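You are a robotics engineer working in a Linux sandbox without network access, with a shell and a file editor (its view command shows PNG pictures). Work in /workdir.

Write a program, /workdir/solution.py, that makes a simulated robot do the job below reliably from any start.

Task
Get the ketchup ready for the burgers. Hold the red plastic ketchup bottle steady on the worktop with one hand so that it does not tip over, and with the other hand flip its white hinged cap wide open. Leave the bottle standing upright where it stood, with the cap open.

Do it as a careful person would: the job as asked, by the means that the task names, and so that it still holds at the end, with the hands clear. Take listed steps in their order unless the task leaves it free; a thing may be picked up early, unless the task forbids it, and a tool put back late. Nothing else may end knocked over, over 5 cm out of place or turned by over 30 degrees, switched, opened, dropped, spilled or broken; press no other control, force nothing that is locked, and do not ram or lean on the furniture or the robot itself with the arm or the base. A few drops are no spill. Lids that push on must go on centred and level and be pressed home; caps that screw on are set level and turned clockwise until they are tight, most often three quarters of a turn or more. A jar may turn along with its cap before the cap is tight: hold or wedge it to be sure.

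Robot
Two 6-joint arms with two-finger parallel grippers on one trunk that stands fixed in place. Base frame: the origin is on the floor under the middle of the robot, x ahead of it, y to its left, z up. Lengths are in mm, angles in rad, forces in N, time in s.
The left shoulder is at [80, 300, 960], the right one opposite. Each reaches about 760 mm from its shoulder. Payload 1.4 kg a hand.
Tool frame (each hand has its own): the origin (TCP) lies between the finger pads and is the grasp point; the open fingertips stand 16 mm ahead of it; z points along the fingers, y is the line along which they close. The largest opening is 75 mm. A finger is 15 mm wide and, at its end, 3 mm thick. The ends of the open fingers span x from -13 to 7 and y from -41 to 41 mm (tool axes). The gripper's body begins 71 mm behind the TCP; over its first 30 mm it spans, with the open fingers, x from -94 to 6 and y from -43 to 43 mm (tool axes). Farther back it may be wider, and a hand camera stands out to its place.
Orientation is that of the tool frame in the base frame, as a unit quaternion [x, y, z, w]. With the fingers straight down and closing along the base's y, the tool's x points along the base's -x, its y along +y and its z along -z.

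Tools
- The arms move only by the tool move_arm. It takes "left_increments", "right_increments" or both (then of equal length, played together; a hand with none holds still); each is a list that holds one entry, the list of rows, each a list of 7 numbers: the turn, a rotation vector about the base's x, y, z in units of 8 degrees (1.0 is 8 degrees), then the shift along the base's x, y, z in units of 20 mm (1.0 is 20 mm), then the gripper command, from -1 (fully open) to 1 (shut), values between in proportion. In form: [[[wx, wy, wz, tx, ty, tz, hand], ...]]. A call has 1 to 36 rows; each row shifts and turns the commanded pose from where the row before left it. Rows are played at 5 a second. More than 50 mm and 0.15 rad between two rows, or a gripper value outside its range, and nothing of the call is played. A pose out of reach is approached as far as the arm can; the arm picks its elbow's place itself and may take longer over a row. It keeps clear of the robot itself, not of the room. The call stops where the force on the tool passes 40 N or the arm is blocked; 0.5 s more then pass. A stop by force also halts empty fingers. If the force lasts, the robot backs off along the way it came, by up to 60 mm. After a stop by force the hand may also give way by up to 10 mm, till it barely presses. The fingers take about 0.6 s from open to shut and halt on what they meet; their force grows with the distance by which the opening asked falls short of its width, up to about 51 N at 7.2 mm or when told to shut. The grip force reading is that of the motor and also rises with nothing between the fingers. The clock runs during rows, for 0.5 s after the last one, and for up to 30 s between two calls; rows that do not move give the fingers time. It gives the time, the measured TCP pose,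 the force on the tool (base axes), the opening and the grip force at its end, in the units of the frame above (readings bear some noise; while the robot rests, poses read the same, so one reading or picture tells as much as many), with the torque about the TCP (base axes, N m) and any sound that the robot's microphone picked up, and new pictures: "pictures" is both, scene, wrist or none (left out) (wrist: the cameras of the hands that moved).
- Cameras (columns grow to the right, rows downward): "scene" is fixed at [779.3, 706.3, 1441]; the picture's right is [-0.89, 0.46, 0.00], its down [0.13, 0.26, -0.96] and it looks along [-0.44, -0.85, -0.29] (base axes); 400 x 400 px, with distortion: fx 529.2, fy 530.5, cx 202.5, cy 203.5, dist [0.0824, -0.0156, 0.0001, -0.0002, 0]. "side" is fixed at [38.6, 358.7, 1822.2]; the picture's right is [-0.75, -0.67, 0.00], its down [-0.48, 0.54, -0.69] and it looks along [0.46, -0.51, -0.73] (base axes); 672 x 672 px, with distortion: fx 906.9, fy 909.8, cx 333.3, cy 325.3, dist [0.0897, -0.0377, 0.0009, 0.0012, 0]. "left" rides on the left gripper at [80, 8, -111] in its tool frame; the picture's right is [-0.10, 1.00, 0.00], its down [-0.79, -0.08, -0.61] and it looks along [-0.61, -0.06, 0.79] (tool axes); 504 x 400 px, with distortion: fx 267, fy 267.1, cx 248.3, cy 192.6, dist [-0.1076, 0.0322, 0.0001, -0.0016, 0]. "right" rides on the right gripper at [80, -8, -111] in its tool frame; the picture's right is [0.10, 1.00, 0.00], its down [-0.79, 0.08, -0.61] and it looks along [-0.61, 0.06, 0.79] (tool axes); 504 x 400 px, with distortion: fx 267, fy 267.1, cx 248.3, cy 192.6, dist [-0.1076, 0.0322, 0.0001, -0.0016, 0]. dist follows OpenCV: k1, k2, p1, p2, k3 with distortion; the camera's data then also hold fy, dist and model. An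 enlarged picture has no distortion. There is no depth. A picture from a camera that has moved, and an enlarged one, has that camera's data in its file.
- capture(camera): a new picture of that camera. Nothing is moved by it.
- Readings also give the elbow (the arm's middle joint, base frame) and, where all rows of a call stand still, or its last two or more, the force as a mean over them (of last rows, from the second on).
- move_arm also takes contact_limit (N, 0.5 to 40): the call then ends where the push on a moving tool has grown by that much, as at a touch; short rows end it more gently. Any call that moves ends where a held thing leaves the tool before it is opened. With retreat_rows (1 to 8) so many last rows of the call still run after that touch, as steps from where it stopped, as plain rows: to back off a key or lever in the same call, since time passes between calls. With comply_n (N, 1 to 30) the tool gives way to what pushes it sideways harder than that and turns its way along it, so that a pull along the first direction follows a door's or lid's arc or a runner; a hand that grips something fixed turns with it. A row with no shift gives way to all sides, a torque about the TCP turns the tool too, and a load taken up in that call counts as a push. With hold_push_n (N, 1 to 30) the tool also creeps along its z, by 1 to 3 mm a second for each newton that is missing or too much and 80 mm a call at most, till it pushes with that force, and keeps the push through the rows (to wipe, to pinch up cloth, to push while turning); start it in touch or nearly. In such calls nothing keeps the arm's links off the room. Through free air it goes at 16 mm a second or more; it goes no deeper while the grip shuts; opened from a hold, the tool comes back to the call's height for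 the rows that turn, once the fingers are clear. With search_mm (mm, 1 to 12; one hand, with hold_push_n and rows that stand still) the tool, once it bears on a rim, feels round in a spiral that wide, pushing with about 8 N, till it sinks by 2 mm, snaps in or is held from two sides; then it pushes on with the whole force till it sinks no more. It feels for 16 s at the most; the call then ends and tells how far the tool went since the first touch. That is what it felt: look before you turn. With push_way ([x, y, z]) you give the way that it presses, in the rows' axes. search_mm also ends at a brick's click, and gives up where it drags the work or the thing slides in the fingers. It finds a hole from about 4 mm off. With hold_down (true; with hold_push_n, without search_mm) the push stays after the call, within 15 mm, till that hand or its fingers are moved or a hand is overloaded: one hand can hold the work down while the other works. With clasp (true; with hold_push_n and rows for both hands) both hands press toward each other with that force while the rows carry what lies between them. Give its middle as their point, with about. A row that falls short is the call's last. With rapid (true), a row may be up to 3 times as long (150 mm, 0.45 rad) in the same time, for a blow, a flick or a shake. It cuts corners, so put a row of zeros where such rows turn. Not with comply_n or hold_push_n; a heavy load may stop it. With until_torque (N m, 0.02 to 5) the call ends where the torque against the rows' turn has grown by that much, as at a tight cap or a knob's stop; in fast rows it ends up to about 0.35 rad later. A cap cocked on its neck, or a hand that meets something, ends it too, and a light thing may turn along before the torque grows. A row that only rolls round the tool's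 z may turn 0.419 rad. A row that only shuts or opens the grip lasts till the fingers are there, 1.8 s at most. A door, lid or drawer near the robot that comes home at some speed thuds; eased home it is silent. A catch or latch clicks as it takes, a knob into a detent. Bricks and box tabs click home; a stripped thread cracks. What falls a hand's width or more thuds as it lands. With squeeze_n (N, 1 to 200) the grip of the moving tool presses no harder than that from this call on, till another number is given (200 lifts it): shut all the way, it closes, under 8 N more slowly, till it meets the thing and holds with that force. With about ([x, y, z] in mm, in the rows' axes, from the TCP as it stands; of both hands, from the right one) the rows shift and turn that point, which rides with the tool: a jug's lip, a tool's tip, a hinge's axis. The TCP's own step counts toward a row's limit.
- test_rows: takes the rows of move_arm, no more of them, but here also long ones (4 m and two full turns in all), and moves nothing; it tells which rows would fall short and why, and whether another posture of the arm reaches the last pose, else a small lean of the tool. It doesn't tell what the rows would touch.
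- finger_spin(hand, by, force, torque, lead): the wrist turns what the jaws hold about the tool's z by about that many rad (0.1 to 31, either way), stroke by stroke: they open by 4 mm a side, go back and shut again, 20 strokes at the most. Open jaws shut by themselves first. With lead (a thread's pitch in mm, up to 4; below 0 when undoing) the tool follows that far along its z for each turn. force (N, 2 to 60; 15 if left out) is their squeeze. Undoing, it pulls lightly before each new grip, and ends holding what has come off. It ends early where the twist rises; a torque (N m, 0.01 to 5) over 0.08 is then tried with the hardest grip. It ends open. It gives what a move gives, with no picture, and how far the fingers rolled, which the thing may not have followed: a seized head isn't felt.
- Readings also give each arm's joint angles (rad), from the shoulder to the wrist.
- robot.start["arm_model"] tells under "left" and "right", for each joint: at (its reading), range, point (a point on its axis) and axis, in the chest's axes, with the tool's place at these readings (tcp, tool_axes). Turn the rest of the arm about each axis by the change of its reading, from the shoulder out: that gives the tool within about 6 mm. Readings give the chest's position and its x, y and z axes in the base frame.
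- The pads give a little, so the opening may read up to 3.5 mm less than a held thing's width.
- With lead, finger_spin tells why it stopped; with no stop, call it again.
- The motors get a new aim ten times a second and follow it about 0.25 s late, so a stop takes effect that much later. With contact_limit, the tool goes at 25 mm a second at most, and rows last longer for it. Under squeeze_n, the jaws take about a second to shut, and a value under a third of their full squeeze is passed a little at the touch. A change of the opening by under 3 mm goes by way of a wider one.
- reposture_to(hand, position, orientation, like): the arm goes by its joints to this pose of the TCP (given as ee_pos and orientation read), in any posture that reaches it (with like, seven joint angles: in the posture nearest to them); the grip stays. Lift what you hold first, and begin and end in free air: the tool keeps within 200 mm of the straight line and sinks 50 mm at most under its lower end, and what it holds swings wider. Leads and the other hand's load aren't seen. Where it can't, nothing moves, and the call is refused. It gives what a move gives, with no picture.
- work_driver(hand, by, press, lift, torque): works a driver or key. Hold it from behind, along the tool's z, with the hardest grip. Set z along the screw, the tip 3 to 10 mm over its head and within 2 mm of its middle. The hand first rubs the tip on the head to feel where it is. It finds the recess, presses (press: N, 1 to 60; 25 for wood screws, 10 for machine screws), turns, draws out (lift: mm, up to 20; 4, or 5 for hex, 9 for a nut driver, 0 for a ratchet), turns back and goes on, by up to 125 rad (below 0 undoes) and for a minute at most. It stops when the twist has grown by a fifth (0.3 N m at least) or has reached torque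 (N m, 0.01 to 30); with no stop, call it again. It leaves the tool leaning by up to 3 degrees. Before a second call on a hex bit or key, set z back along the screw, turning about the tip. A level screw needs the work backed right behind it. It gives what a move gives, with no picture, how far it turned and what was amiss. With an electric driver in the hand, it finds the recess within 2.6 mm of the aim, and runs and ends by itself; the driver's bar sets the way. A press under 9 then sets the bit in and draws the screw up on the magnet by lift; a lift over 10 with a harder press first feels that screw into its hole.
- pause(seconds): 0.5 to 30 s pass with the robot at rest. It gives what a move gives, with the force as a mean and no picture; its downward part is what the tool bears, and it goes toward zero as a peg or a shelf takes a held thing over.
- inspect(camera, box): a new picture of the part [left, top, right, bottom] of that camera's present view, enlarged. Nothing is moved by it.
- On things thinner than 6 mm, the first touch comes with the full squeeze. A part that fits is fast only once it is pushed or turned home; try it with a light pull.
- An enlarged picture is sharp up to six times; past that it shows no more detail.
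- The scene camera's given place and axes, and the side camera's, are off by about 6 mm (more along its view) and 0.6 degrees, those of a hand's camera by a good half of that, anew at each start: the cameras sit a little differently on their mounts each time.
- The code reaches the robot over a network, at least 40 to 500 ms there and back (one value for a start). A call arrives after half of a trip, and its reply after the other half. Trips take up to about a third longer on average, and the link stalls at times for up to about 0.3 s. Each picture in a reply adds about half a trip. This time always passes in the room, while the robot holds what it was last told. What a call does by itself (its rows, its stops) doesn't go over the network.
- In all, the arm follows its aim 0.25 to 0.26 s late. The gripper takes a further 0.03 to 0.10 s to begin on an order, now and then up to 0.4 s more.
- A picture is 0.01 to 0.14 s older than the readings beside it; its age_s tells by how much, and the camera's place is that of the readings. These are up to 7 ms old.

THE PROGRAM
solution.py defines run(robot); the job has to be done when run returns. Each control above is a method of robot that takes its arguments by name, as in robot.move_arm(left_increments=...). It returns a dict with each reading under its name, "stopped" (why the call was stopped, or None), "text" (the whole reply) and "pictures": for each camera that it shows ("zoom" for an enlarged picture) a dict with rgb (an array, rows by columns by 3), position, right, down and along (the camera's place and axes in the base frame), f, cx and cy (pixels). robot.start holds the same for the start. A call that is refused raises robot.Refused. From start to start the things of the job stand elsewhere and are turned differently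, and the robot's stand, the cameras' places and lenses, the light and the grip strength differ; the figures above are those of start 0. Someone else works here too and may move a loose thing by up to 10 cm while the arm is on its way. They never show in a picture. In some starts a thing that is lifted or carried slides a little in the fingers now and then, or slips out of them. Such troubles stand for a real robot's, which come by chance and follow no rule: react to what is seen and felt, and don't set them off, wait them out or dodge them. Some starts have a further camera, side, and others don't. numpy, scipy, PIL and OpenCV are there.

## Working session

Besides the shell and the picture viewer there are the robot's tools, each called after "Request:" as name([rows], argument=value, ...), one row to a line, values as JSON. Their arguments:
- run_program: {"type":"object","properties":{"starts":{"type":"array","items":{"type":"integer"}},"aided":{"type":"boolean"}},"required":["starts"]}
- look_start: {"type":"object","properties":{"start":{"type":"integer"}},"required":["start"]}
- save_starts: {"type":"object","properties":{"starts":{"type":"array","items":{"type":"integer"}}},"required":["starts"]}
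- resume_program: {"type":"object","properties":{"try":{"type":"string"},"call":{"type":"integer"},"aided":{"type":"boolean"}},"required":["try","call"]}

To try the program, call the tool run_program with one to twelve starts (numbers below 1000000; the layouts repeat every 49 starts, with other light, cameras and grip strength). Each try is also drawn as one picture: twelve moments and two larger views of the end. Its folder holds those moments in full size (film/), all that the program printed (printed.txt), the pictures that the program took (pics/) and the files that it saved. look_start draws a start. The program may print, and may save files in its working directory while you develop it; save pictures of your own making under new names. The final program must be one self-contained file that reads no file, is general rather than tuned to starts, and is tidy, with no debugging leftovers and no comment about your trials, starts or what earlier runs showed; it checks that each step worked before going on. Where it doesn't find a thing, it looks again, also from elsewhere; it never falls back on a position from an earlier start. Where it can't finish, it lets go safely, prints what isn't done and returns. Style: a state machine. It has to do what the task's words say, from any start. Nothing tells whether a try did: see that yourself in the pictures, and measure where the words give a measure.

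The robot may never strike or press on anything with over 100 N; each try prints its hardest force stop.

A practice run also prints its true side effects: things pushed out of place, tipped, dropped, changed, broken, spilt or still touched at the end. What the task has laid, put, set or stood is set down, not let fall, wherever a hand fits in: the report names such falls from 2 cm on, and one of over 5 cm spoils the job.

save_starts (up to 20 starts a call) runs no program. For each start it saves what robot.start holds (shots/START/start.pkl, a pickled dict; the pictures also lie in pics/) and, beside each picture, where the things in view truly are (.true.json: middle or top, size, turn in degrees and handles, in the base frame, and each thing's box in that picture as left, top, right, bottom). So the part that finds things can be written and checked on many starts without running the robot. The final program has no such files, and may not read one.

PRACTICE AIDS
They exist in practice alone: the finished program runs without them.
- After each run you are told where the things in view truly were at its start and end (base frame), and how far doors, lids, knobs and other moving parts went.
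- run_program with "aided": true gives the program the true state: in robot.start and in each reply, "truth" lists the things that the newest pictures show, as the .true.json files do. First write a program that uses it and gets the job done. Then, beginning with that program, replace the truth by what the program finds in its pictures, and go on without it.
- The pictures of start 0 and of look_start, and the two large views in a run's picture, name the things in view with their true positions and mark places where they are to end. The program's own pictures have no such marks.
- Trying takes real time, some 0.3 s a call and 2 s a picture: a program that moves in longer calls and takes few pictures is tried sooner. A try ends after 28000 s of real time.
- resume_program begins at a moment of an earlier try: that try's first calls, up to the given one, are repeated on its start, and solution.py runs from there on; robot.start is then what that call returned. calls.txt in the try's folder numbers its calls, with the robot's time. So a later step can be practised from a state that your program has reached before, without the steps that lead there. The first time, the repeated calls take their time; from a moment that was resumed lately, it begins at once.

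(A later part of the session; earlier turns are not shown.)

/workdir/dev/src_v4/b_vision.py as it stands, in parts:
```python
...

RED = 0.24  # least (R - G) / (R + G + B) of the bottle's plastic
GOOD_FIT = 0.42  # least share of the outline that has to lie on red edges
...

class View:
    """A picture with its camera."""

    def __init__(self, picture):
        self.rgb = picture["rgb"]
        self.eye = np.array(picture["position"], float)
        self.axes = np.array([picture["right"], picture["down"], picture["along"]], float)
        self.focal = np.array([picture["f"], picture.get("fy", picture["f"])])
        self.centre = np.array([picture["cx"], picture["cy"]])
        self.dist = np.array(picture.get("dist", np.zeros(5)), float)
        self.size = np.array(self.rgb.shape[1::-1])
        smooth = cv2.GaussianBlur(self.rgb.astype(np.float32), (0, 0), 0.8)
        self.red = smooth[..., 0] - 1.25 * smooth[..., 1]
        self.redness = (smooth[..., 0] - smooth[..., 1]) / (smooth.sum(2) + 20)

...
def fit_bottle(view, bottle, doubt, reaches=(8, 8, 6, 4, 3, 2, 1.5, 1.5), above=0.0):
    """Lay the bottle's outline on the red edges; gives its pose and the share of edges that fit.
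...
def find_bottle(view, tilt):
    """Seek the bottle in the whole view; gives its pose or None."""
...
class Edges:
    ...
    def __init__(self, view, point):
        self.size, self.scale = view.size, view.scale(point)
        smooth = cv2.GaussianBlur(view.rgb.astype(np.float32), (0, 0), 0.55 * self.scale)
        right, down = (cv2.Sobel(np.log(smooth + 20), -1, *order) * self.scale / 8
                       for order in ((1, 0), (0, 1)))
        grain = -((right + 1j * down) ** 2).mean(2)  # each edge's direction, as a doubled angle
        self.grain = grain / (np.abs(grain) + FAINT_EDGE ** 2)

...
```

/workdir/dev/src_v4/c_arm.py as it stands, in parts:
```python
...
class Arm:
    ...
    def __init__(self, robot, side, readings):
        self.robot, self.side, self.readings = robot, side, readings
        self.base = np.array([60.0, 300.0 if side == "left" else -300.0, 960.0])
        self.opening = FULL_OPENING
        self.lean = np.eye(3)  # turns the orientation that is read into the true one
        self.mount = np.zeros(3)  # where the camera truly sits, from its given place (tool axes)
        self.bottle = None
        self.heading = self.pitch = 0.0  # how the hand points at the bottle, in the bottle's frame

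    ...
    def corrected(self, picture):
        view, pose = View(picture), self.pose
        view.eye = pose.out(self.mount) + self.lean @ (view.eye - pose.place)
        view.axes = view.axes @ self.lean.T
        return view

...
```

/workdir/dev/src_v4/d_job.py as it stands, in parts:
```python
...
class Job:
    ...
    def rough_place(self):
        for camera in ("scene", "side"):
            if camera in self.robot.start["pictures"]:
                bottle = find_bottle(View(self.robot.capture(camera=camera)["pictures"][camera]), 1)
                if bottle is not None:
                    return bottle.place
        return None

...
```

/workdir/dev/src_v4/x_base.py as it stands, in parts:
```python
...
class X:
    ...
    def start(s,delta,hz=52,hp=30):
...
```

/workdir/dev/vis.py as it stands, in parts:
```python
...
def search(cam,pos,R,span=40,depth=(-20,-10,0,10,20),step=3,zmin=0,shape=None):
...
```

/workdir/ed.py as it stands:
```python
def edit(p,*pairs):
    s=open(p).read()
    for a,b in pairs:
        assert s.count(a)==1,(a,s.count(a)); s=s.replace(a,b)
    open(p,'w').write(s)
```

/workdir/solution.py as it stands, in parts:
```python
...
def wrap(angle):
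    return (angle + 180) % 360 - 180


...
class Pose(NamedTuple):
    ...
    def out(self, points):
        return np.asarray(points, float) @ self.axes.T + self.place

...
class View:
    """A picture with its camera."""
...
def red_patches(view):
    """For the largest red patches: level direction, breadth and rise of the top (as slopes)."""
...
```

Request:
run_program(starts=[7031,7032,7033,7034,7035,7036,7037,7038,7039,7040,7041,7042])

```text
start 7031: the program ran to its end; ended at 86 s after 85 calls; force stops 1, the hardest at 40 N; side effects: none; picture: runs/103_start7031/film.png
truly, at the start (base frame, mm): tomato ketchup bottle middle [597.0, 168.0, 1008.0], turned -114.0 degrees; tomato ketchup bottle flip lid middle [597.0, 168.0, 1110.0], turned to -0.0 degrees (shut 0.0, open 150.0); kitchen roll middle [528.0, -367.0, 1025.0], turned -60.0 degrees; dish brush middle [500.0, -575.0, 930.0], turned -78.0 degrees
truly, at the end (base frame, mm): tomato ketchup bottle middle [599.0, 169.0, 1010.0]; tomato ketchup bottle flip lid middle [634.0, 150.0, 1113.0], turned to 150.0 degrees (shut 0.0, open 150.0); kitchen roll middle [528.0, -367.0, 1025.0], turned -60.0 degrees
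truly, parts that move: tomato ketchup bottle flip lid turns from 0 (shut) to 150 (open) degrees: -0 at the start, -0 to 150 on the way, 150 at the end
Done: the bottle stands in place, its cap about 150 degrees open.

start 7032: the program ran to its end; ended at 102 s after 103 calls; force stops 0; side effects: none; picture: runs/103_start7032/film.png
truly, at the start (base frame, mm): tomato ketchup bottle middle [526.0, 9.0, 1008.0], turned 49.0 degrees; tomato ketchup bottle flip lid middle [526.0, 9.0, 1110.0], turned to -0.0 degrees (shut 0.0, open 150.0); kitchen roll middle [578.0, -417.0, 1025.0], turned -60.0 degrees; dish brush middle [550.0, -625.0, 930.0], turned -78.0 degrees; bun top middle [831.0, 282.0, 931.0]; serving platter middle [832.0, 225.0, 920.0], turned -90.0 degrees
truly, at the end (base frame, mm): tomato ketchup bottle middle [511.0, 12.0, 1010.0]; tomato ketchup bottle flip lid middle [478.0, 34.0, 1113.0], turned to 150.0 degrees (shut 0.0, open 150.0); kitchen roll middle [578.0, -417.0, 1025.0], turned -60.0 degrees
truly, parts that move: tomato ketchup bottle flip lid turns from 0 (shut) to 150 (open) degrees: -0 at the start, -0 to 150 on the way, 150 at the end
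Done: the bottle stands in place, its cap about 147 degrees open.

start 7033: the program ran to its end; ended at 100 s after 86 calls; force stops 1, the hardest at 40 N; side effects: none; picture: runs/103_start7033/film.png
truly, at the start (base frame, mm): tomato ketchup bottle middle [561.0, 55.0, 1008.0], turned -53.0 degrees; tomato ketchup bottle flip lid middle [561.0, 55.0, 1110.0], turned to -0.0 degrees (shut 0.0, open 150.0); kitchen roll middle [478.0, -417.0, 1025.0], turned -60.0 degrees; dish brush middle [450.0, -625.0, 930.0], turned -78.0 degrees; bun top middle [731.0, 282.0, 931.0]; serving platter middle [732.0, 225.0, 920.0], turned -90.0 degrees; tongs middle [668.0, 566.0, 925.0], turned 92.0 degrees; bun top middle [731.0, 169.0, 931.0]
truly, at the end (base frame, mm): tomato ketchup bottle middle [555.0, 55.0, 1010.0]; tomato ketchup bottle flip lid middle [586.0, 80.0, 1113.0], turned to 150.0 degrees (shut 0.0, open 150.0); kitchen roll middle [478.0, -417.0, 1025.0], turned -60.0 degrees
truly, parts that move: tomato ketchup bottle flip lid turns from 0 (shut) to 150 (open) degrees: -0 at the start, -0 to 150 on the way, 150 at the end
Done: the bottle stands in place, its cap about 150 degrees open.

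start 7034: the program ran to its end; ended at 147 s after 127 calls; force stops 2, the hardest at 40 N; side effects: none; picture: runs/103_start7034/film.png
truly, at the start (base frame, mm): tomato ketchup bottle middle [494.0, -28.0, 1008.0], turned -10.0 degrees; tomato ketchup bottle flip lid middle [494.0, -28.0, 1110.0], turned to -0.0 degrees (shut 0.0, open 150.0); kitchen roll middle [478.0, -417.0, 1025.0], turned -60.0 degrees; dish brush middle [450.0, -625.0, 930.0], turned -78.0 degrees; bun top middle [731.0, 282.0, 931.0]; serving platter middle [732.0, 225.0, 920.0], turned -90.0 degrees; bun top middle [731.0, 169.0, 931.0]
truly, at the end (base frame, mm): tomato ketchup bottle middle [502.0, -22.0, 1010.0]; tomato ketchup bottle flip lid middle [509.0, 16.0, 1113.0], turned to 150.0 degrees (shut 0.0, open 150.0); kitchen roll middle [478.0, -417.0, 1025.0], turned -60.0 degrees
truly, parts that move: tomato ketchup bottle flip lid turns from 0 (shut) to 150 (open) degrees: -0 at the start, -0 to 150 on the way, 150 at the end
Done: the bottle stands in place, its cap about 150 degrees open.

start 7035: the program ran to its end; ended at 86 s after 89 calls; force stops 1, the hardest at 40 N; side effects: none; picture: runs/103_start7035/film.png
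truly, at the start (base frame, mm): tomato ketchup bottle middle [497.0, -63.0, 1008.0], turned 114.0 degrees; tomato ketchup bottle flip lid middle [497.0, -63.0, 1110.0], turned to -0.0 degrees (shut 0.0, open 150.0); kitchen roll middle [478.0, -417.0, 1025.0], turned -60.0 degrees; bun top middle [731.0, 282.0, 931.0]; serving platter middle [732.0, 225.0, 920.0], turned -90.0 degrees; bun top middle [731.0, 169.0, 931.0]; tongs middle [668.0, 566.0, 925.0], turned 92.0 degrees
truly, at the end (base frame, mm): tomato ketchup bottle middle [497.0, -59.0, 1010.0]; tomato ketchup bottle flip lid middle [460.0, -73.0, 1113.0], turned to 150.0 degrees (shut 0.0, open 150.0); kitchen roll middle [478.0, -417.0, 1025.0], turned -60.0 degrees
truly, parts that move: tomato ketchup bottle flip lid turns from 0 (shut) to 150 (open) degrees: -0 at the start, -0 to 150 on the way, 150 at the end
Done: the bottle stands in place, its cap about 153 degrees open.

start 7036: the program ran to its end; ended at 92 s after 88 calls; force stops 1, the hardest at 40 N; side effects: none; picture: runs/103_start7036/film.png
truly, at the start (base frame, mm): tomato ketchup bottle middle [472.0, -105.0, 1008.0], turned 159.0 degrees; tomato ketchup bottle flip lid middle [472.0, -105.0, 1110.0], turned to -0.0 degrees (shut 0.0, open 150.0); kitchen roll middle [478.0, -467.0, 1025.0], turned -60.0 degrees; tongs middle [668.0, 516.0, 925.0], turned 92.0 degrees; dish brush middle [450.0, -675.0, 930.0], turned -78.0 degrees; bun top middle [731.0, 232.0, 931.0]; serving platter middle [732.0, 175.0, 920.0], turned -90.0 degrees
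truly, at the end (base frame, mm): tomato ketchup bottle middle [474.0, -108.0, 1010.0]; tomato ketchup bottle flip lid middle [459.0, -144.0, 1113.0], turned to 150.0 degrees (shut 0.0, open 150.0); kitchen roll middle [478.0, -467.0, 1025.0], turned -60.0 degrees
truly, parts that move: tomato ketchup bottle flip lid turns from 0 (shut) to 150 (open) degrees: -0 at the start, -0 to 150 on the way, 150 at the end
Done: the bottle stands in place, its cap about 147 degrees open.

start 7037: the program ran to its end; ended at 147 s after 116 calls; force stops 0; side effects: none; picture: runs/103_start7037/film.png
truly, at the start (base frame, mm): tomato ketchup bottle middle [519.0, 96.0, 1008.0], turned 44.0 degrees; tomato ketchup bottle flip lid middle [519.0, 96.0, 1110.0], turned to -0.0 degrees (shut 0.0, open 150.0); kitchen roll middle [478.0, -417.0, 1025.0], turned -60.0 degrees; bun top middle [731.0, 282.0, 931.0]; serving platter middle [732.0, 225.0, 920.0], turned -90.0 degrees; tongs middle [668.0, 566.0, 925.0], turned 92.0 degrees; bun top middle [731.0, 169.0, 931.0]
truly, at the end (base frame, mm): tomato ketchup bottle middle [519.0, 75.0, 1010.0]; tomato ketchup bottle flip lid middle [482.0, 61.0, 1113.0], turned to 150.0 degrees (shut 0.0, open 150.0); bun top middle [731.0, 169.0, 931.0]; serving platter middle [732.0, 225.0, 920.0], turned -90.0 degrees; bun top middle [731.0, 282.0, 931.0]; mayonnaise tub middle [878.0, -197.0, 946.0], turned -90.0 degrees; kitchen roll middle [478.0, -417.0, 1025.0], turned -60.0 degrees
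truly, parts that move: tomato ketchup bottle flip lid turns from 0 (shut) to 150 (open) degrees: -0 at the start, -0 to 150 on the way, 150 at the end
Done: the bottle stands in place, its cap about 150 degrees open.

start 7038: the program ran to its end; ended at 98 s after 89 calls; force stops 1, the hardest at 40 N; side effects: none; picture: runs/103_start7038/film.png
truly, at the start (base frame, mm): tomato ketchup bottle middle [619.0, -71.0, 1008.0], turned -143.0 degrees; tomato ketchup bottle flip lid middle [619.0, -71.0, 1110.0], turned to -0.0 degrees (shut 0.0, open 150.0); kitchen roll middle [528.0, -467.0, 1025.0], turned -60.0 degrees
truly, at the end (base frame, mm): tomato ketchup bottle middle [622.0, -75.0, 1010.0]; tomato ketchup bottle flip lid middle [641.0, -109.0, 1113.0], turned to 150.0 degrees (shut 0.0, open 150.0); kitchen roll middle [528.0, -467.0, 1025.0], turned -60.0 degrees
truly, parts that move: tomato ketchup bottle flip lid turns from 0 (shut) to 150 (open) degrees: -0 at the start, -0 to 150 on the way, 150 at the end
Done: the bottle stands in place, its cap about 150 degrees open.

start 7039: the program ran to its end; ended at 112 s after 100 calls; force stops 1, the hardest at 40 N; side effects: none; picture: runs/103_start7039/film.png
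truly, at the start (base frame, mm): tomato ketchup bottle middle [573.0, 62.0, 1008.0], turned 85.0 degrees; tomato ketchup bottle flip lid middle [573.0, 62.0, 1110.0], turned to -0.0 degrees (shut 0.0, open 150.0); kitchen roll middle [528.0, -417.0, 1025.0], turned -60.0 degrees; dish brush middle [500.0, -625.0, 930.0], turned -78.0 degrees
truly, at the end (base frame, mm): tomato ketchup bottle middle [571.0, 58.0, 1010.0]; tomato ketchup bottle flip lid middle [532.0, 52.0, 1113.0], turned to 150.0 degrees (shut 0.0, open 150.0); kitchen roll middle [528.0, -417.0, 1025.0], turned -60.0 degrees
truly, parts that move: tomato ketchup bottle flip lid turns from 0 (shut) to 150 (open) degrees: -0 at the start, -0 to 150 on the way, 150 at the end
Done: the bottle stands in place, its cap about 147 degrees open.

start 7040: the program ran to its end; ended at 98 s after 99 calls; force stops 0; side effects: none; picture: runs/103_start7040/film.png
truly, at the start (base frame, mm): tomato ketchup bottle middle [561.0, 7.0, 1008.0], turned -129.0 degrees; tomato ketchup bottle flip lid middle [561.0, 7.0, 1110.0], turned to -0.0 degrees (shut 0.0, open 150.0); kitchen roll middle [478.0, -417.0, 1025.0], turned -60.0 degrees; dish brush middle [450.0, -625.0, 930.0], turned -78.0 degrees; bun top middle [731.0, 282.0, 931.0]; serving platter middle [732.0, 225.0, 920.0], turned -90.0 degrees; bun top middle [731.0, 169.0, 931.0]
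truly, at the end (base frame, mm): tomato ketchup bottle middle [567.0, 3.0, 1010.0]; tomato ketchup bottle flip lid middle [594.0, -26.0, 1113.0], turned to 150.0 degrees (shut 0.0, open 150.0); kitchen roll middle [478.0, -417.0, 1025.0], turned -60.0 degrees
truly, parts that move: tomato ketchup bottle flip lid turns from 0 (shut) to 150 (open) degrees: -0 at the start, -0 to 150 on the way, 150 at the end
Done: the bottle stands in place, its cap about 150 degrees open.

start 7041: the program ran to its end; ended at 126 s after 88 calls; force stops 0; side effects: none; picture: runs/103_start7041/film.png
truly, at the start (base frame, mm): tomato ketchup bottle middle [504.0, -17.0, 1008.0], turned -127.0 degrees; tomato ketchup bottle flip lid middle [504.0, -17.0, 1110.0], turned to -0.0 degrees (shut 0.0, open 150.0); kitchen roll middle [428.0, -417.0, 1025.0], turned -60.0 degrees; dish brush middle [400.0, -625.0, 930.0], turned -78.0 degrees; washing-up liquid middle [410.0, -800.0, 979.0], turned -90.0 degrees; washing-up liquid pump middle [420.0, -800.0, 1079.0], slid to -0.0 (shut 0.0, open 13.0); bun top middle [681.0, 282.0, 931.0]; sponge middle [550.0, -680.0, 926.0]; serving platter middle [682.0, 225.0, 920.0], turned -90.0 degrees; bun top middle [681.0, 169.0, 931.0]; tongs middle [618.0, 566.0, 925.0], turned 92.0 degrees; tap lever middle [654.0, -595.0, 965.0], turned to -0.0 degrees (shut 0.0, open 50.0)
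truly, at the end (base frame, mm): tomato ketchup bottle middle [509.0, -23.0, 1010.0]; tomato ketchup bottle flip lid middle [537.0, -50.0, 1113.0], turned to 150.0 degrees (shut 0.0, open 150.0); kitchen roll middle [428.0, -417.0, 1025.0], turned -60.0 degrees
truly, parts that move: tomato ketchup bottle flip lid turns from 0 (shut) to 150 (open) degrees: -0 at the start, -0 to 150 on the way, 150 at the end; washing-up liquid pump slides from 0 (shut) to 13 (open) mm: -0 at the start, -0 to -0 on the way, -0 at the end; tap lever turns from 0 (shut) to 50 (open) degrees: -0 at the start, -0 to -0 on the way, -0 at the end
Done: the bottle stands in place, its cap about 150 degrees open.

start 7042: the program ran to its end; ended at 101 s after 101 calls; force stops 0; side effects: none; picture: runs/103_start7042/film.png
truly, at the start (base frame, mm): tomato ketchup bottle middle [600.0, -94.0, 1008.0], turned -28.0 degrees; tomato ketchup bottle flip lid middle [600.0, -94.0, 1110.0], turned to -0.0 degrees (shut 0.0, open 150.0); kitchen roll middle [478.0, -417.0, 1025.0], turned -60.0 degrees; dish brush middle [450.0, -625.0, 930.0], turned -78.0 degrees; bun top middle [731.0, 282.0, 931.0]; serving platter middle [732.0, 225.0, 920.0], turned -90.0 degrees; tongs middle [668.0, 566.0, 925.0], turned 92.0 degrees; bun top middle [731.0, 169.0, 931.0]
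truly, at the end (base frame, mm): tomato ketchup bottle middle [601.0, -97.0, 1010.0]; tomato ketchup bottle flip lid middle [622.0, -64.0, 1113.0], turned to 150.0 degrees (shut 0.0, open 150.0); kitchen roll middle [478.0, -417.0, 1025.0], turned -60.0 degrees
truly, parts that move: tomato ketchup bottle flip lid turns from 0 (shut) to 150 (open) degrees: -0 at the start, -0 to 150 on the way, 150 at the end; tap spout turns from -35 (shut) to 35 (open) degrees: 0 at the start, 0 to 0 on the way, 0 at the end
Done: the bottle stands in place, its cap about 150 degrees open.
```

```bash
cd /workdir && ls runs/102_start7025 runs/102_start7025/pics | head -90 && cat runs/102_start7025/calls.txt | cut -c1-150 | head -40; cat psheet.py
```

```text
runs/102_start7025:
calls.txt
film
film.png
pics
printed.txt
solution.py

runs/102_start7025/pics:
000_left.json
000_left.png
000_right.json
000_right.png
000_scene.json
000_scene.png
000_side.json
000_side.png
006_scene.json
006_scene.png
008_left.json
008_left.png
009_zoom.json
009_zoom.png
012_right.json
012_right.png
014_right.json
014_right.png
017_right.json
017_right.png
018_scene.json
018_scene.png
020_left.json
020_left.png
021_zoom.json
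021_zoom.png
023_right.json
023_right.png
026_right.json
026_right.png
028_right.json
028_right.png
029_scene.json
029_scene.png
031_left.json
031_left.png
032_zoom.json
032_zoom.png
034_right.json
034_right.png
037_right.json
037_right.png
040_right.json
040_right.png
041_scene.json
041_scene.png
043_left.json
043_left.png
044_zoom.json
044_zoom.png
046_right.json
046_right.png
049_right.json
049_right.png
052_right.json
052_right.png
053_scene.json
053_scene.png
055_left.json
055_left.png
056_zoom.json
056_zoom.png
059_right.json
059_right.png
061_right.json
061_right.png
064_right.json
064_right.png
065_scene.json
065_scene.png
067_left.json
067_left.png
068_zoom.json
068_zoom.png
070_right.json
070_right.png
073_right.json
073_right.png
076_right.json
076_right.png
1 1.4 s move_arm
2 4.2 s move_arm
3 5.7 s move_arm
4 8.6 s move_arm
5 8.9 s capture
6 10.9 s move_arm
7 11.2 s capture
8 12.0 s inspect
9 14.8 s move_arm
10 15.2 s capture
11 17.5 s move_arm
12 17.8 s capture
13 20.5 s move_arm
14 20.8 s capture
15 21.7 s capture
16 23.1 s move_arm
17 23.4 s capture
18 24.3 s inspect
19 26.4 s move_arm
20 26.7 s capture
21 29.1 s move_arm
22 29.4 s capture
23 32.5 s move_arm
24 32.7 s capture
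25 33.9 s capture
26 35.4 s move_arm
27 35.7 s capture
28 36.5 s inspect
29 38.8 s move_arm
30 39.1 s capture
31 41.5 s move_arm
32 41.9 s capture
33 45.0 s move_arm
34 45.2 s capture
35 46.1 s capture
36 47.7 s move_arm
37 48.0 s capture
38 48.9 s inspect
39 51.0 s move_arm
40 51.3 s capture
import cv2,numpy as np,sys
def sheet(run,names,out,n=4,sz=(378,300)):
    ims=[]
    for k in names:
        im=cv2.imread(f'runs/{run}/pics/{k}.png'); s=sz[1]/im.shape[0]; im=cv2.resize(im,None,fx=s,fy=s,interpolation=cv2.INTER_AREA); c=np.zeros((sz[1],sz[0],3),np.uint8); c[:,:im.shape[1]]=im[:,:sz[0]]; cv2.putText(c,k,(4,14),0,.5,(0,255,255)); ims.append(c)
    while len(ims)%n: ims.append(ims[0]*0)
    cv2.imwrite(out,np.vstack([np.hstack(ims[i:i+n]) for i in range(0,len(ims),n)]))
if __name__=='__main__': sheet(sys.argv[1],sys.argv[3:],sys.argv[2])
```

View /workdir/runs/102_start7025/film.png

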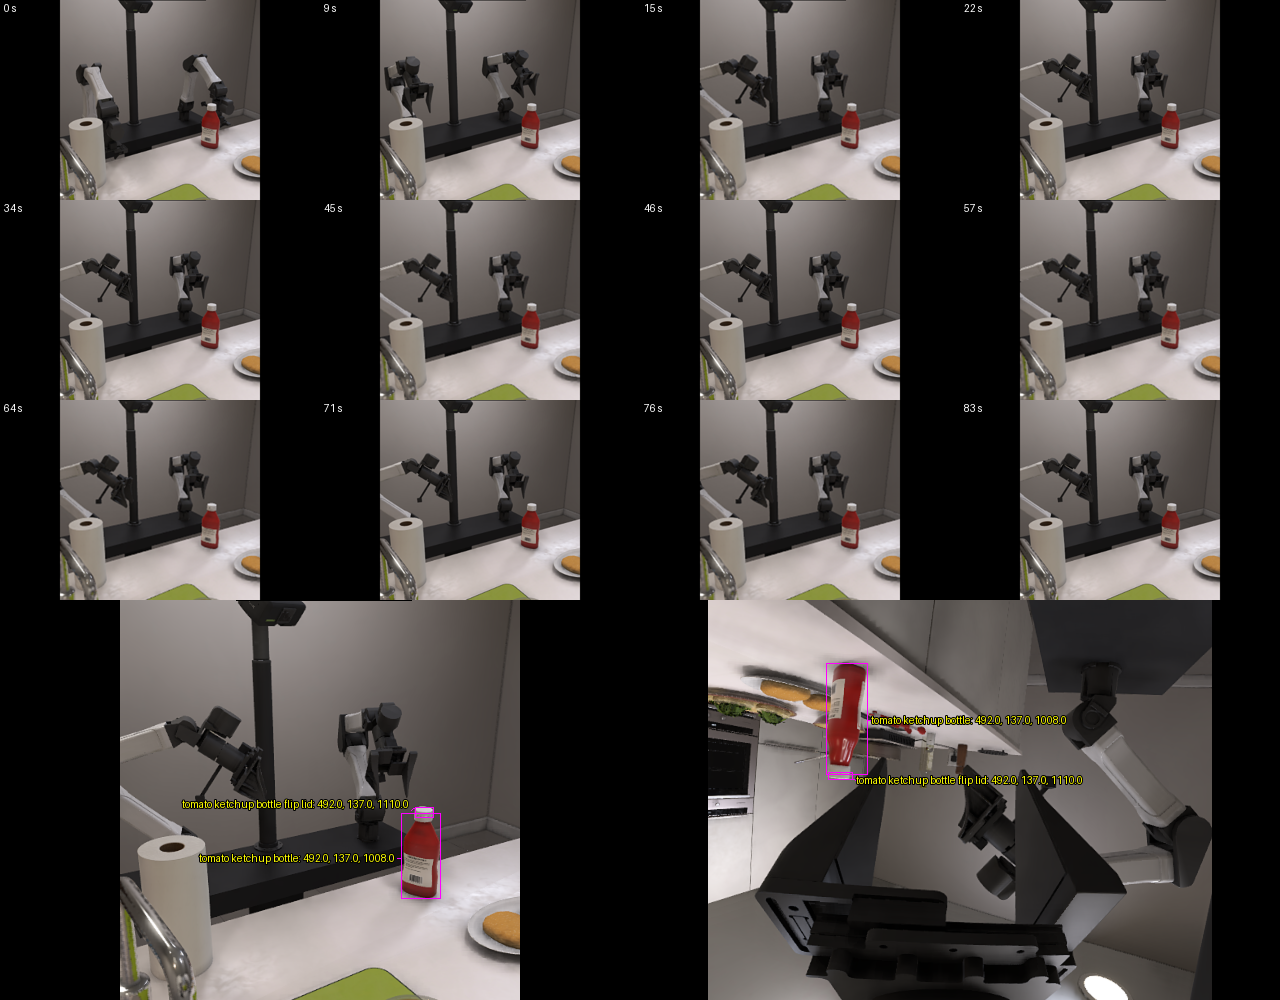

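```bash
cd /workdir && cat > dev/f7025.py <<'EOF'
import sys, json, cv2, numpy as np
sys.path.insert(0,'/workdir')
import solution as S
def load(run,name):
    d=json.load(open(f'runs/{run}/pics/{name}.json'))
    d['rgb']=cv2.imread(f'runs/{run}/pics/{name}.png')[...,::-1].copy()
    return S.View(d)
if __name__=='__main__':
    ims=[]
    for n in ['012_right','014_right','017_right']:
        v=load('102_start7025',n)
        m=(v.redness>S.RED).astype(np.uint8)
        _,p,st,_=cv2.connectedComponentsWithStats(m)
        print(n,sorted(st[1:].tolist(),key=lambda s:-s[4])[:4])
        for ahead,breadth,rise in S.red_patches(v):
            print(ahead,breadth,rise, 60/breadth)
        im=v.rgb[...,::-1].copy(); im2=im.copy(); im2[m>0]=(0,255,0)
        ims.append(np.vstack([im[:200],im2[:200]]))
    cv2.imwrite('dev/m.png',np.hstack(ims))
EOF
python3 dev/f7025.py
```

```text
012_right [[99, 287, 268, 91, 3595], [220, 79, 88, 97, 2620], [359, 206, 112, 104, 1731], [214, 353, 60, 47, 770]]
[0.75366717 0.65725627 0.        ] 1.134825233666827 0.8275980272861478 52.871577243774425
[ 0.67072941  0.74170214 -0.        ] 0.3397585643117509 -0.011005320221123454 176.59598992461613
[0.14264581 0.9897738  0.        ] 0.33837757450163697 0.3690920594645588 177.31671517643596
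014_right [[276, 90, 133, 100, 3802], [118, 319, 89, 61, 1369], [232, 304, 135, 61, 1146], [199, 161, 55, 47, 1110]]
[ 0.66769418  0.74443568 -0.        ] 0.48389084757277623 0.0003200083062423893 123.99490567131696
[0.98413882 0.17740006 0.        ] 0.3482661977135141 0.8173427070898621 172.28200840024206
[0.69410623 0.71987259 0.        ] 0.5470472500749601 0.6463046915426531 109.67973971494855
017_right [[106, 65, 100, 103, 3090], [313, 170, 105, 123, 1464], [237, 323, 130, 42, 1373], [0, 139, 42, 55, 1062]]
[ 0.70225848  0.71192207 -0.        ] 0.35583720543093134 -0.020671557158723222 168.61643213316577
[-0.05001382  0.99874853  0.        ] 0.4008641476120466 0.34549156251445806 149.6766432154655
[0.06619715 0.99780656 0.        ] 0.5188108135235705 0.6348477166749148 115.64909295645221
```

View /workdir/dev/m.png

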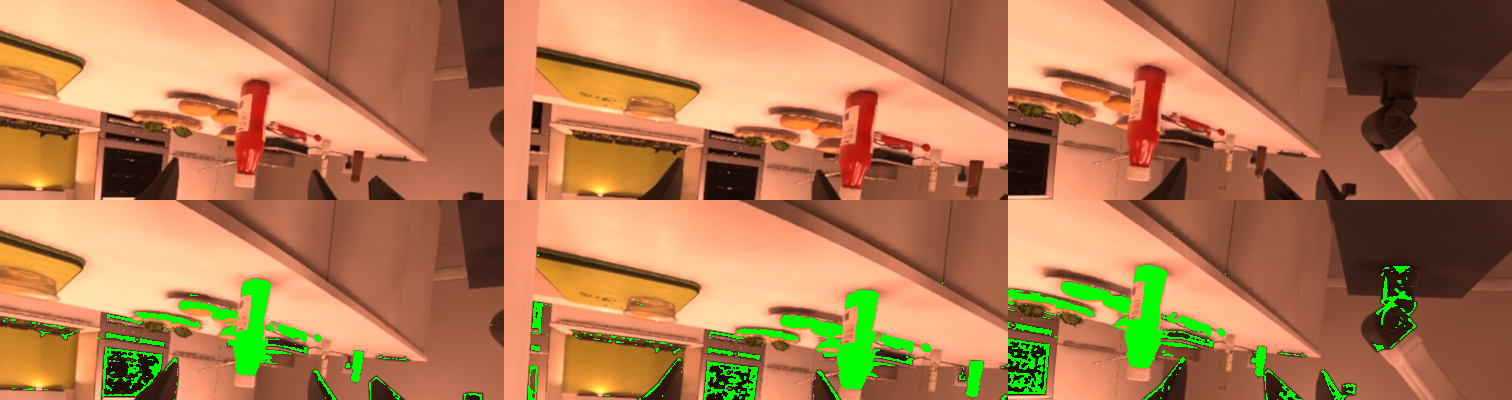

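```bash
cd /workdir && cat > dev/cast.py <<'EOF'
import glob, cv2, numpy as np, re
seen={}
for f in glob.glob('runs/*/pics/000_*.png')+glob.glob('shots/*/pics/000_*.png'):
    m=re.search(r'(\d+)/pics/000_(\w+)\.png',f)
    if not m: continue
    k=(int(m[1]),m[2])
    if k in seen: continue
    im=cv2.imread(f)[...,::-1].astype(float)[::4,::4].reshape(-1,3)
    ok=(im.min(1)>25)&(im.max(1)<240)
    if ok.sum()<50: continue
    r=np.median(im[ok]/im[ok][:,1:2],0)
    seen[k]=(r[0],r[2],np.median(im[:,1]),f)
a=np.array([v[:3] for v in seen.values()])
print(len(a),len({k[0] for k in seen}))
for i,n in enumerate(['R/G','B/G','G']): print(n,np.round(np.percentile(a[:,i],[0,1,5,25,50,75,95,99,100]),2))
for i in (0,1,2):
  s=sorted(seen.items(),key=lambda kv:kv[1][i])
  for k,v in s[:6]+s[-10:]: print(k,np.round(v[:3],2),v[3])
  print()
EOF
python3 dev/cast.py
```

```text
980 245
R/G [0.89 1.02 1.04 1.08 1.1  1.13 1.17 1.22 1.79]
B/G [0.67 0.82 0.84 0.87 0.89 0.92 0.96 0.98 1.02]
G [ 51.    75.79  83.    95.   104.   116.   136.05 153.   219.  ]
(6059, 'side') [  0.89   0.99 110.  ] runs/076_start6059/pics/000_side.png
(4122, 'left') [  0.93   1.02 103.  ] runs/067_start4122/pics/000_left.png
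(3055, 'side') [ 0.95  0.99 96.  ] runs/054_start3055/pics/000_side.png
(4023, 'left') [  0.98   1.   103.  ] runs/055_start4023/pics/000_left.png
(3055, 'left') [ 1.    0.95 68.  ] runs/054_start3055/pics/000_left.png
(4122, 'side') [  1.01   0.98 148.  ] runs/067_start4122/pics/000_side.png
(29, 'left') [ 1.23  0.84 99.  ] runs/047_start29/pics/000_left.png
(7029, 'scene') [  1.23   0.85 100.  ] runs/102_start7029/pics/000_scene.png
(6040, 'right') [  1.23   0.83 125.  ] runs/074_start6040/pics/000_right.png
(4059, 'scene') [  1.23   0.81 108.  ] runs/055_start4059/pics/000_scene.png
(16, 'side') [  1.24   0.83 136.  ] runs/048_start16/pics/000_side.png
(28, 'side') [  1.26   0.82 102.  ] runs/043_start28/pics/000_side.png
(6036, 'right') [ 1.3  0.8 93. ] runs/074_start6036/pics/000_right.png
(7044, 'left') [  1.42   0.76 116.  ] runs/100_start7044/pics/000_left.png
(7025, 'right') [ 1.73  0.71 82.  ] runs/102_start7025/pics/000_right.png
(47, 'scene') [  1.79   0.67 108.  ] shots/47/pics/000_scene.png

(47, 'scene') [  1.79   0.67 108.  ] shots/47/pics/000_scene.png
(7025, 'right') [ 1.73  0.71 82.  ] runs/102_start7025/pics/000_right.png
(7044, 'left') [  1.42   0.76 116.  ] runs/100_start7044/pics/000_left.png
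(1020, 'left') [ 1.09  0.78 94.  ] runs/050_start1020/pics/000_left.png
(6036, 'right') [ 1.3  0.8 93. ] runs/074_start6036/pics/000_right.png
(6109, 'scene') [  1.18   0.8  110.  ] runs/099_start6109/pics/000_scene.png
(7023, 'left') [ 1.02  0.98 84.  ] runs/102_start7023/pics/000_left.png
(7025, 'scene') [  1.04   0.98 111.  ] runs/102_start7025/pics/000_scene.png
(6029, 'side') [  1.03   0.98 115.  ] runs/074_start6029/pics/000_side.png
(7023, 'scene') [  1.04   0.98 118.  ] runs/102_start7023/pics/000_scene.png
(7033, 'side') [  1.03   0.98 104.  ] runs/103_start7033/pics/000_side.png
(3055, 'side') [ 0.95  0.99 96.  ] runs/054_start3055/pics/000_side.png
(6059, 'side') [  0.89   0.99 110.  ] runs/076_start6059/pics/000_side.png
(369, 'side') [  1.04   0.99 117.  ] runs/027_start369/pics/000_side.png
(4023, 'left') [  0.98   1.   103.  ] runs/055_start4023/pics/000_left.png
(4122, 'left') [  0.93   1.02 103.  ] runs/067_start4122/pics/000_left.png

(5083, 'left') [ 1.13  0.87 51.  ] runs/070_start5083/pics/000_left.png
(4021, 'scene') [ 1.2   0.81 61.  ] runs/055_start4021/pics/000_scene.png
(3055, 'left') [ 1.    0.95 68.  ] runs/054_start3055/pics/000_left.png
(7029, 'left') [ 1.11  0.91 69.  ] runs/102_start7029/pics/000_left.png
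(7047, 'scene') [ 1.05  0.93 71.  ] runs/100_start7047/pics/000_scene.png
(369, 'left') [ 1.07  0.95 73.  ] runs/027_start369/pics/000_left.png
(46, 'scene') [  1.06   0.93 153.  ] shots/46/pics/000_scene.png
(6, 'side') [  1.04   0.97 156.  ] runs/047_start6/pics/000_side.png
(6027, 'side') [  1.08   0.89 157.  ] runs/074_start6027/pics/000_side.png
(7013, 'side') [  1.08   0.94 158.  ] runs/101_start7013/pics/000_side.png
(5022, 'side') [  1.05   0.95 160.  ] runs/069_start5022/pics/000_side.png
(5000, 'scene') [  1.11   0.91 161.  ] runs/069_start5000/pics/000_scene.png
(6047, 'scene') [  1.15   0.88 167.  ] runs/075_start6047/pics/000_scene.png
(7044, 'scene') [  1.09   0.9  167.  ] runs/100_start7044/pics/000_scene.png
(6056, 'side') [  1.1    0.87 170.  ] runs/076_start6056/pics/000_side.png
(39, 'scene') [  1.12   0.9  219.  ] shots/39/pics/000_scene.png
```

```bash
cd /workdir && cat > dev/cast2.py <<'EOF'
import glob, cv2, numpy as np, re, os
def ratio(f):
    im=cv2.imread(f)[...,::-1].astype(float)[::4,::4].reshape(-1,3)
    ok=(im.min(1)>25)&(im.max(1)<240)
    return np.median(im[ok]/im[ok][:,1:2],0)[[0,2]]
def grain(f):
    g=cv2.imread(f)[...,1].astype(np.float32)
    k=np.array([[1,-2,1],[-2,4,-2],[1,-2,1]],np.float32)
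    r=np.abs(cv2.filter2D(g,-1,k))
    return np.mean(np.sort(r.ravel())[:int(.8*r.size)])/6/0.56
def sharp(f):
    g=cv2.imread(f)[...,1].astype(np.float32)
    a=cv2.GaussianBlur(g,(0,0),0.7); b=cv2.GaussianBlur(g,(0,0),2.0)
    m=lambda x: np.percentile(np.hypot(cv2.Sobel(x,-1,1,0),cv2.Sobel(x,-1,0,1)),99.7)
    return m(a)/m(b)
rows=[]
for d in sorted(glob.glob('runs/*')):
    n=int(os.path.basename(d)[:3])
    if n<47: continue
    for s in ('left','right'):
        fs=sorted(glob.glob(f'{d}/pics/*_{s}.png'))
        if len(fs)<4 or not fs[0].endswith(f'000_{s}.png'): continue
        rs=np.array([ratio(f) for f in fs[:8]])
        rows.append((d,s,*rs[0],*rs[1],rs[:,0].max(),grain(fs[1]),sharp(fs[1]),np.median(cv2.imread(fs[1])[...,1])))
a=np.array([r[2:] for r in rows])
print(len(a))
P=[0,1,5,25,50,75,95,99,100]
print('start',np.round(np.percentile(a[:,0],P),3))
print('lookout',np.round(np.percentile(a[:,2],P),3))
print('lookout/start R',np.round(np.percentile(a[:,2]/a[:,0],P),3))
print('lookout/start B',np.round(np.percentile(a[:,3]/a[:,1],P),3))
print('max/start R',np.round(np.percentile(a[:,4]/a[:,0],P),3))
print('grain',np.round(np.percentile(a[:,5],P),3))
print('sharp',np.round(np.percentile(a[:,6],P),3))
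print('bright',np.round(np.percentile(a[:,7],P),3))
for i,sl in ((5,slice(-6,None)),(6,slice(0,6)),(7,slice(0,4)),(7,slice(-4,None))):
    for j in np.argsort(a[:,i])[sl]: print(rows[j][:2],np.round(a[j],2))
    print()
for j in np.argsort(a[:,2]/a[:,0])[[0,1,2,3,-4,-3,-2,-1]]: print(rows[j][:2],np.round(a[j],2))
EOF
python3 dev/cast2.py; cat mkfinal.sh; cat ed.py
```

```text
426
start [0.933 1.023 1.048 1.081 1.105 1.132 1.165 1.226 1.734]
lookout [0.923 1.016 1.036 1.07  1.093 1.118 1.155 1.204 1.708]
lookout/start R [0.97  0.973 0.977 0.983 0.988 0.997 1.005 1.01  1.018]
lookout/start B [0.954 0.964 0.983 1.007 1.012 1.018 1.027 1.032 1.035]
max/start R [1.    1.    1.    1.    1.    1.007 1.02  1.027 1.036]
grain [0.666 0.681 0.695 0.748 0.782 0.833 0.902 0.949 0.986]
sharp [1.51  1.58  1.618 1.746 1.828 1.912 2.026 2.087 2.145]
bright [ 61.    84.    95.25 109.   118.   128.   142.75 159.5  180.  ]
('runs/050_start1007', 'right') [  1.12   0.89   1.11   0.89   1.12   0.94   1.98 177.  ]
('runs/100_start7051', 'left') [  1.15   0.84   1.16   0.83   1.17   0.95   2.11 122.  ]
('runs/048_start9', 'right') [  1.14   0.86   1.12   0.87   1.14   0.96   2.1  152.  ]
('runs/070_start5051', 'left') [  1.16   0.85   1.16   0.86   1.18   0.96   1.96 119.  ]
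('runs/074_start6031', 'left') [  1.11   0.84   1.11   0.85   1.12   0.96   1.96 142.  ]
('runs/075_start6050', 'left') [  1.11   0.89   1.11   0.9    1.11   0.99   1.91 158.  ]

('runs/050_start1020', 'right') [  1.05   0.87   1.04   0.89   1.05   0.72   1.51 114.  ]
('runs/048_start16', 'left') [  1.15   0.85   1.15   0.85   1.17   0.72   1.55 129.  ]
('runs/070_start5053', 'left') [  1.06   0.93   1.05   0.95   1.06   0.68   1.58 120.  ]
('runs/099_start6086', 'right') [  1.14   0.85   1.12   0.86   1.14   0.69   1.58 104.  ]
('runs/077_start6069', 'right') [  1.08   0.87   1.07   0.88   1.08   0.73   1.58 142.  ]
('runs/100_start7055', 'right') [ 1.05  0.94  1.05  0.93  1.05  0.68  1.58 95.  ]

('runs/070_start5083', 'left') [ 1.13  0.87  1.14  0.86  1.14  0.7   1.75 61.  ]
('runs/070_start5061', 'right') [ 1.05  0.94  1.03  0.95  1.05  0.68  1.6  72.  ]
('runs/077_start6065', 'left') [ 1.09  0.93  1.1   0.89  1.12  0.77  1.78 82.  ]
('runs/078_start6065', 'left') [ 1.09  0.93  1.1   0.89  1.12  0.77  1.79 82.  ]

('runs/103_start7035', 'right') [  1.09   0.87   1.08   0.88   1.09   0.9    2.07 161.  ]
('runs/049_start18', 'left') [  1.1    0.89   1.1    0.89   1.1    0.75   1.78 175.  ]
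('runs/050_start1007', 'right') [  1.12   0.89   1.11   0.89   1.12   0.94   1.98 177.  ]
('runs/100_start7054', 'right') [  1.15   0.83   1.14   0.83   1.15   0.76   1.84 180.  ]

('runs/102_start7019', 'right') [  1.15   0.89   1.12   0.92   1.15   0.71   1.71 101.  ]
('runs/054_start2015', 'left') [  1.15   0.84   1.12   0.87   1.15   0.75   1.83 114.  ]
('runs/051_start2015', 'left') [  1.15   0.84   1.12   0.87   1.15   0.75   1.84 114.  ]
('runs/051_start2015', 'right') [  1.1    0.89   1.07   0.9    1.1    0.88   2.02 118.  ]
('runs/070_start5061', 'left') [  1.14   0.89   1.15   0.88   1.17   0.69   1.59 100.  ]
('runs/075_start6042', 'left') [  1.1    0.88   1.11   0.88   1.12   0.83   1.77 125.  ]
('runs/076_start6061', 'left') [  1.11   0.93   1.12   0.9    1.14   0.76   1.75 127.  ]
('runs/070_start5057', 'left') [  1.06   0.95   1.08   0.91   1.1    0.73   1.71 114.  ]
#!/bin/bash
cat src/a_head.py src/b_vision.py src/c_arm.py src/d_job.py > /tmp/core.py; grep -v 'self.note(\|self.tilt_note(' /tmp/core.py > solution.py; python3 -c "import solution"
def edit(p,*pairs):
    s=open(p).read()
    for a,b in pairs:
        assert s.count(a)==1,(a,s.count(a)); s=s.replace(a,b)
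    open(p,'w').write(s)
```

```bash
cd /workdir && python3 - <<'EOF'
from ed import edit
edit('src/b_vision.py',
('''RED = 0.24  #''','''WARM_WHITE = np.array([1.1, 1.0, 0.89])  # the colour of white and grey things in a kitchen's light
RED = 0.24  #'''),
('''class View:
    """A picture with its camera."""

    def __init__(self, picture):
        self.rgb = picture["rgb"]
''','''def white_balance(picture):
    """Gains that undo the camera's colour cast, given that most of the room is white or grey."""
    pixels = picture["rgb"][::4, ::4].reshape(-1, 3)
    pixels = np.vstack([WARM_WHITE, pixels[(pixels.min(1) > 25) & (pixels.max(1) < 240)]])
    return WARM_WHITE / np.median(pixels / pixels[:, 1:2], 0)


class View:
    """A picture with its camera."""

    def __init__(self, picture, balance):
        self.rgb = (picture["rgb"] * balance).astype(np.float32)
'''),
('cv2.GaussianBlur(self.rgb.astype(np.float32), (0, 0), 0.8)','cv2.GaussianBlur(self.rgb, (0, 0), 0.8)'),
('cv2.GaussianBlur(view.rgb.astype(np.float32), (0, 0), 0.55 * self.scale)','cv2.GaussianBlur(view.rgb, (0, 0), 0.55 * self.scale)'))
edit('src/c_arm.py',
('''        self.bottle = None
''','''        self.balance = white_balance(robot.start["pictures"][side])
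        self.bottle = None
'''),
('View(picture), self.pose','View(picture, self.balance), self.pose'))
edit('src/d_job.py',
('''                bottle = find_bottle(View(self.robot.capture(camera=camera)["pictures"][camera]), 1)
''','''                picture = self.robot.capture(camera=camera)["pictures"][camera]
                bottle = find_bottle(View(picture, white_balance(picture)), 1)
'''))
EOF
./mkfinal.sh; diff dev/solution_v4.py solution.py; grep -n "View(" src/*.py
cat > dev/wbtest.py <<'EOF'
import sys, json, cv2, glob, os, numpy as np
sys.path.insert(0,'/workdir')
import solution as S
from multiprocessing import Pool
def pic(f):
    d=json.load(open(f[:-3]+'json')); d['rgb']=cv2.imread(f)[...,::-1].copy(); return d
def res(p,b):
    v=S.View(p,b); bt=S.find_bottle(v,5)
    if bt is None: return None
    return bt, S.fit_bottle(v,bt,(100,5,25))[1]
def job(a):
    d,s=a; out=[]
    fs=sorted(glob.glob(f'{d}/pics/*.png'))
    b=S.white_balance(pic(f'{d}/pics/000_{s}.png'))
    idx=[i for i,f in enumerate(fs) if f.endswith(s+'.png') and not '/000_' in f]
    if not idx: return out
    z=[i for i in idx if i+1<len(fs) and fs[i+1].endswith('zoom.png')]
    use=[fs[z[0]],fs[z[0]+1]] if z else [fs[i] for i in idx[:3]]
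    for f in use:
        p=pic(f); r0,r1=res(p,np.ones(3)),res(p,b)
        out.append((f,b[0],r0 and r0[1],r1 and r1[1], r0 and r1 and float(np.linalg.norm(r0[0].out([0,0,100])-r1[0].out([0,0,100]))), r0 and r1 and float(abs(S.wrap(r0[0].yaw-r1[0].yaw)))))
    return out
if __name__=='__main__':
    ds=[d for d in sorted(glob.glob('runs/*')) if int(os.path.basename(d)[:3]) in (54,55,67,74,75,76,77,100,101,102,103)]
    with Pool(6) as P: R=sum(P.map(job,[(d,s) for d in ds for s in ('left','right')]),[])
    print(len(R),'miss old',sum(r[2] is None for r in R),'miss new',sum(r[3] is None for r in R))
    for r in R:
        if r[2] is None or r[3] is None or abs(r[2]-r[3])>0.08 or r[4]>4 or r[5]>5: print(r[0],[x and round(x,2) for x in r[1:]])
    a=np.array([r[2:] for r in R if r[2] and r[3]],float); print(np.round(np.percentile(a,[0,1,10,50,90,99,100],axis=0),2))
EOF
OMP_NUM_THREADS=1 timeout 560 python3 dev/wbtest.py
```

```text
206a207
> WARM_WHITE = np.array([1.1, 1.0, 0.89])  # the colour of white and grey things in a kitchen's light
219a221,227
> def white_balance(picture):
>     """Gains that undo the camera's colour cast, given that most of the room is white or grey."""
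>     pixels = picture["rgb"][::4, ::4].reshape(-1, 3)
>     pixels = np.vstack([WARM_WHITE, pixels[(pixels.min(1) > 25) & (pixels.max(1) < 240)]])
>     return WARM_WHITE / np.median(pixels / pixels[:, 1:2], 0)
> 
> 
223,224c231,232
<     def __init__(self, picture):
<         self.rgb = picture["rgb"]
---
>     def __init__(self, picture, balance):
>         self.rgb = (picture["rgb"] * balance).astype(np.float32)
231c239
<         smooth = cv2.GaussianBlur(self.rgb.astype(np.float32), (0, 0), 0.8)
---
>         smooth = cv2.GaussianBlur(self.rgb, (0, 0), 0.8)
383c391
<         smooth = cv2.GaussianBlur(view.rgb.astype(np.float32), (0, 0), 0.55 * self.scale)
---
>         smooth = cv2.GaussianBlur(view.rgb, (0, 0), 0.55 * self.scale)
445a454
>         self.balance = white_balance(robot.start["pictures"][side])
516c525
<         view, pose = View(picture), self.pose
---
>         view, pose = View(picture, self.balance), self.pose
879c888,889
<                 bottle = find_bottle(View(self.robot.capture(camera=camera)["pictures"][camera]), 1)
---
>                 picture = self.robot.capture(camera=camera)["pictures"][camera]
>                 bottle = find_bottle(View(picture, white_balance(picture)), 1)
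src/c_arm.py:89:        view, pose = View(picture, self.balance), self.pose
src/d_job.py:267:                bottle = find_bottle(View(picture, white_balance(picture)), 1)
src/old_d_job.py:75:                bottle = find_bottle(View(self.robot.capture(camera=camera)["pictures"][camera]), 1)
src/x_base.py:16:        robot=s.robot; b=robot.T['bottle']; s.c=np.array([*b['centre'][:2],910.]); s.scene=View(robot.start['pictures']['scene'])
src/y_r4.py:3:    B.settle(B.at(50,215),4,2); v=B.look(); box=box_around(v,B.bottle.out(195*UP),42); sv=View(r.start['pictures']['scene']); sbox=box_around(sv,np.array(r.T['bottle']['centre'])+100*UP,45)
513 miss old 3 miss new 0
runs/054_start3055/pics/011_right.png [np.float64(1.08), np.float64(0.46), np.float64(0.51), 4.98, 5.89]
runs/067_start4080/pics/012_right.png [np.float64(0.95), np.float64(0.66), np.float64(0.57), 0.24, 0.07]
runs/067_start4122/pics/008_left.png [np.float64(1.18), np.float64(0.59), np.float64(0.86), 3.02, 176.03]
runs/067_start4122/pics/009_zoom.png [np.float64(1.18), np.float64(0.78), np.float64(0.89), 0.86, 0.09]
runs/074_start6040/pics/012_right.png [np.float64(0.89), np.float64(0.64), np.float64(0.54), 1.29, 0.18]
runs/075_start6041/pics/009_zoom.png [np.float64(1.03), np.float64(0.98), np.float64(0.88), 1.62, 0.08]
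runs/075_start6048/pics/012_right.png [np.float64(1.01), np.float64(0.5), np.float64(0.47), 0.18, 21.63]
runs/076_start6062/pics/009_left.png [np.float64(1.01), np.float64(0.69), np.float64(0.62), 1.57, 173.82]
runs/100_start7048/pics/008_left.png [np.float64(1.03), np.float64(0.51), np.float64(0.47), 0.32, 16.97]
runs/101_start7007/pics/008_left.png [np.float64(0.99), np.float64(0.82), np.float64(0.73), 0.44, 0.21]
runs/102_start7025/pics/012_right.png [np.float64(0.63), None, np.float64(0.56), None, None]
runs/102_start7025/pics/014_right.png [np.float64(0.63), None, np.float64(0.59), None, None]
runs/102_start7025/pics/017_right.png [np.float64(0.63), None, np.float64(0.67), None, None]
[[3.8000e-01 3.9000e-01 0.0000e+00 0.0000e+00]
 [5.0000e-01 5.0000e-01 0.0000e+00 0.0000e+00]
 [6.3000e-01 6.1000e-01 1.0000e-02 0.0000e+00]
 [8.5000e-01 8.6000e-01 9.0000e-02 5.0000e-02]
 [9.7000e-01 9.7000e-01 4.9000e-01 3.0000e-01]
 [9.9000e-01 9.9000e-01 1.7800e+00 2.9000e+00]
 [1.0000e+00 1.0000e+00 4.9800e+00 1.7603e+02]]
```

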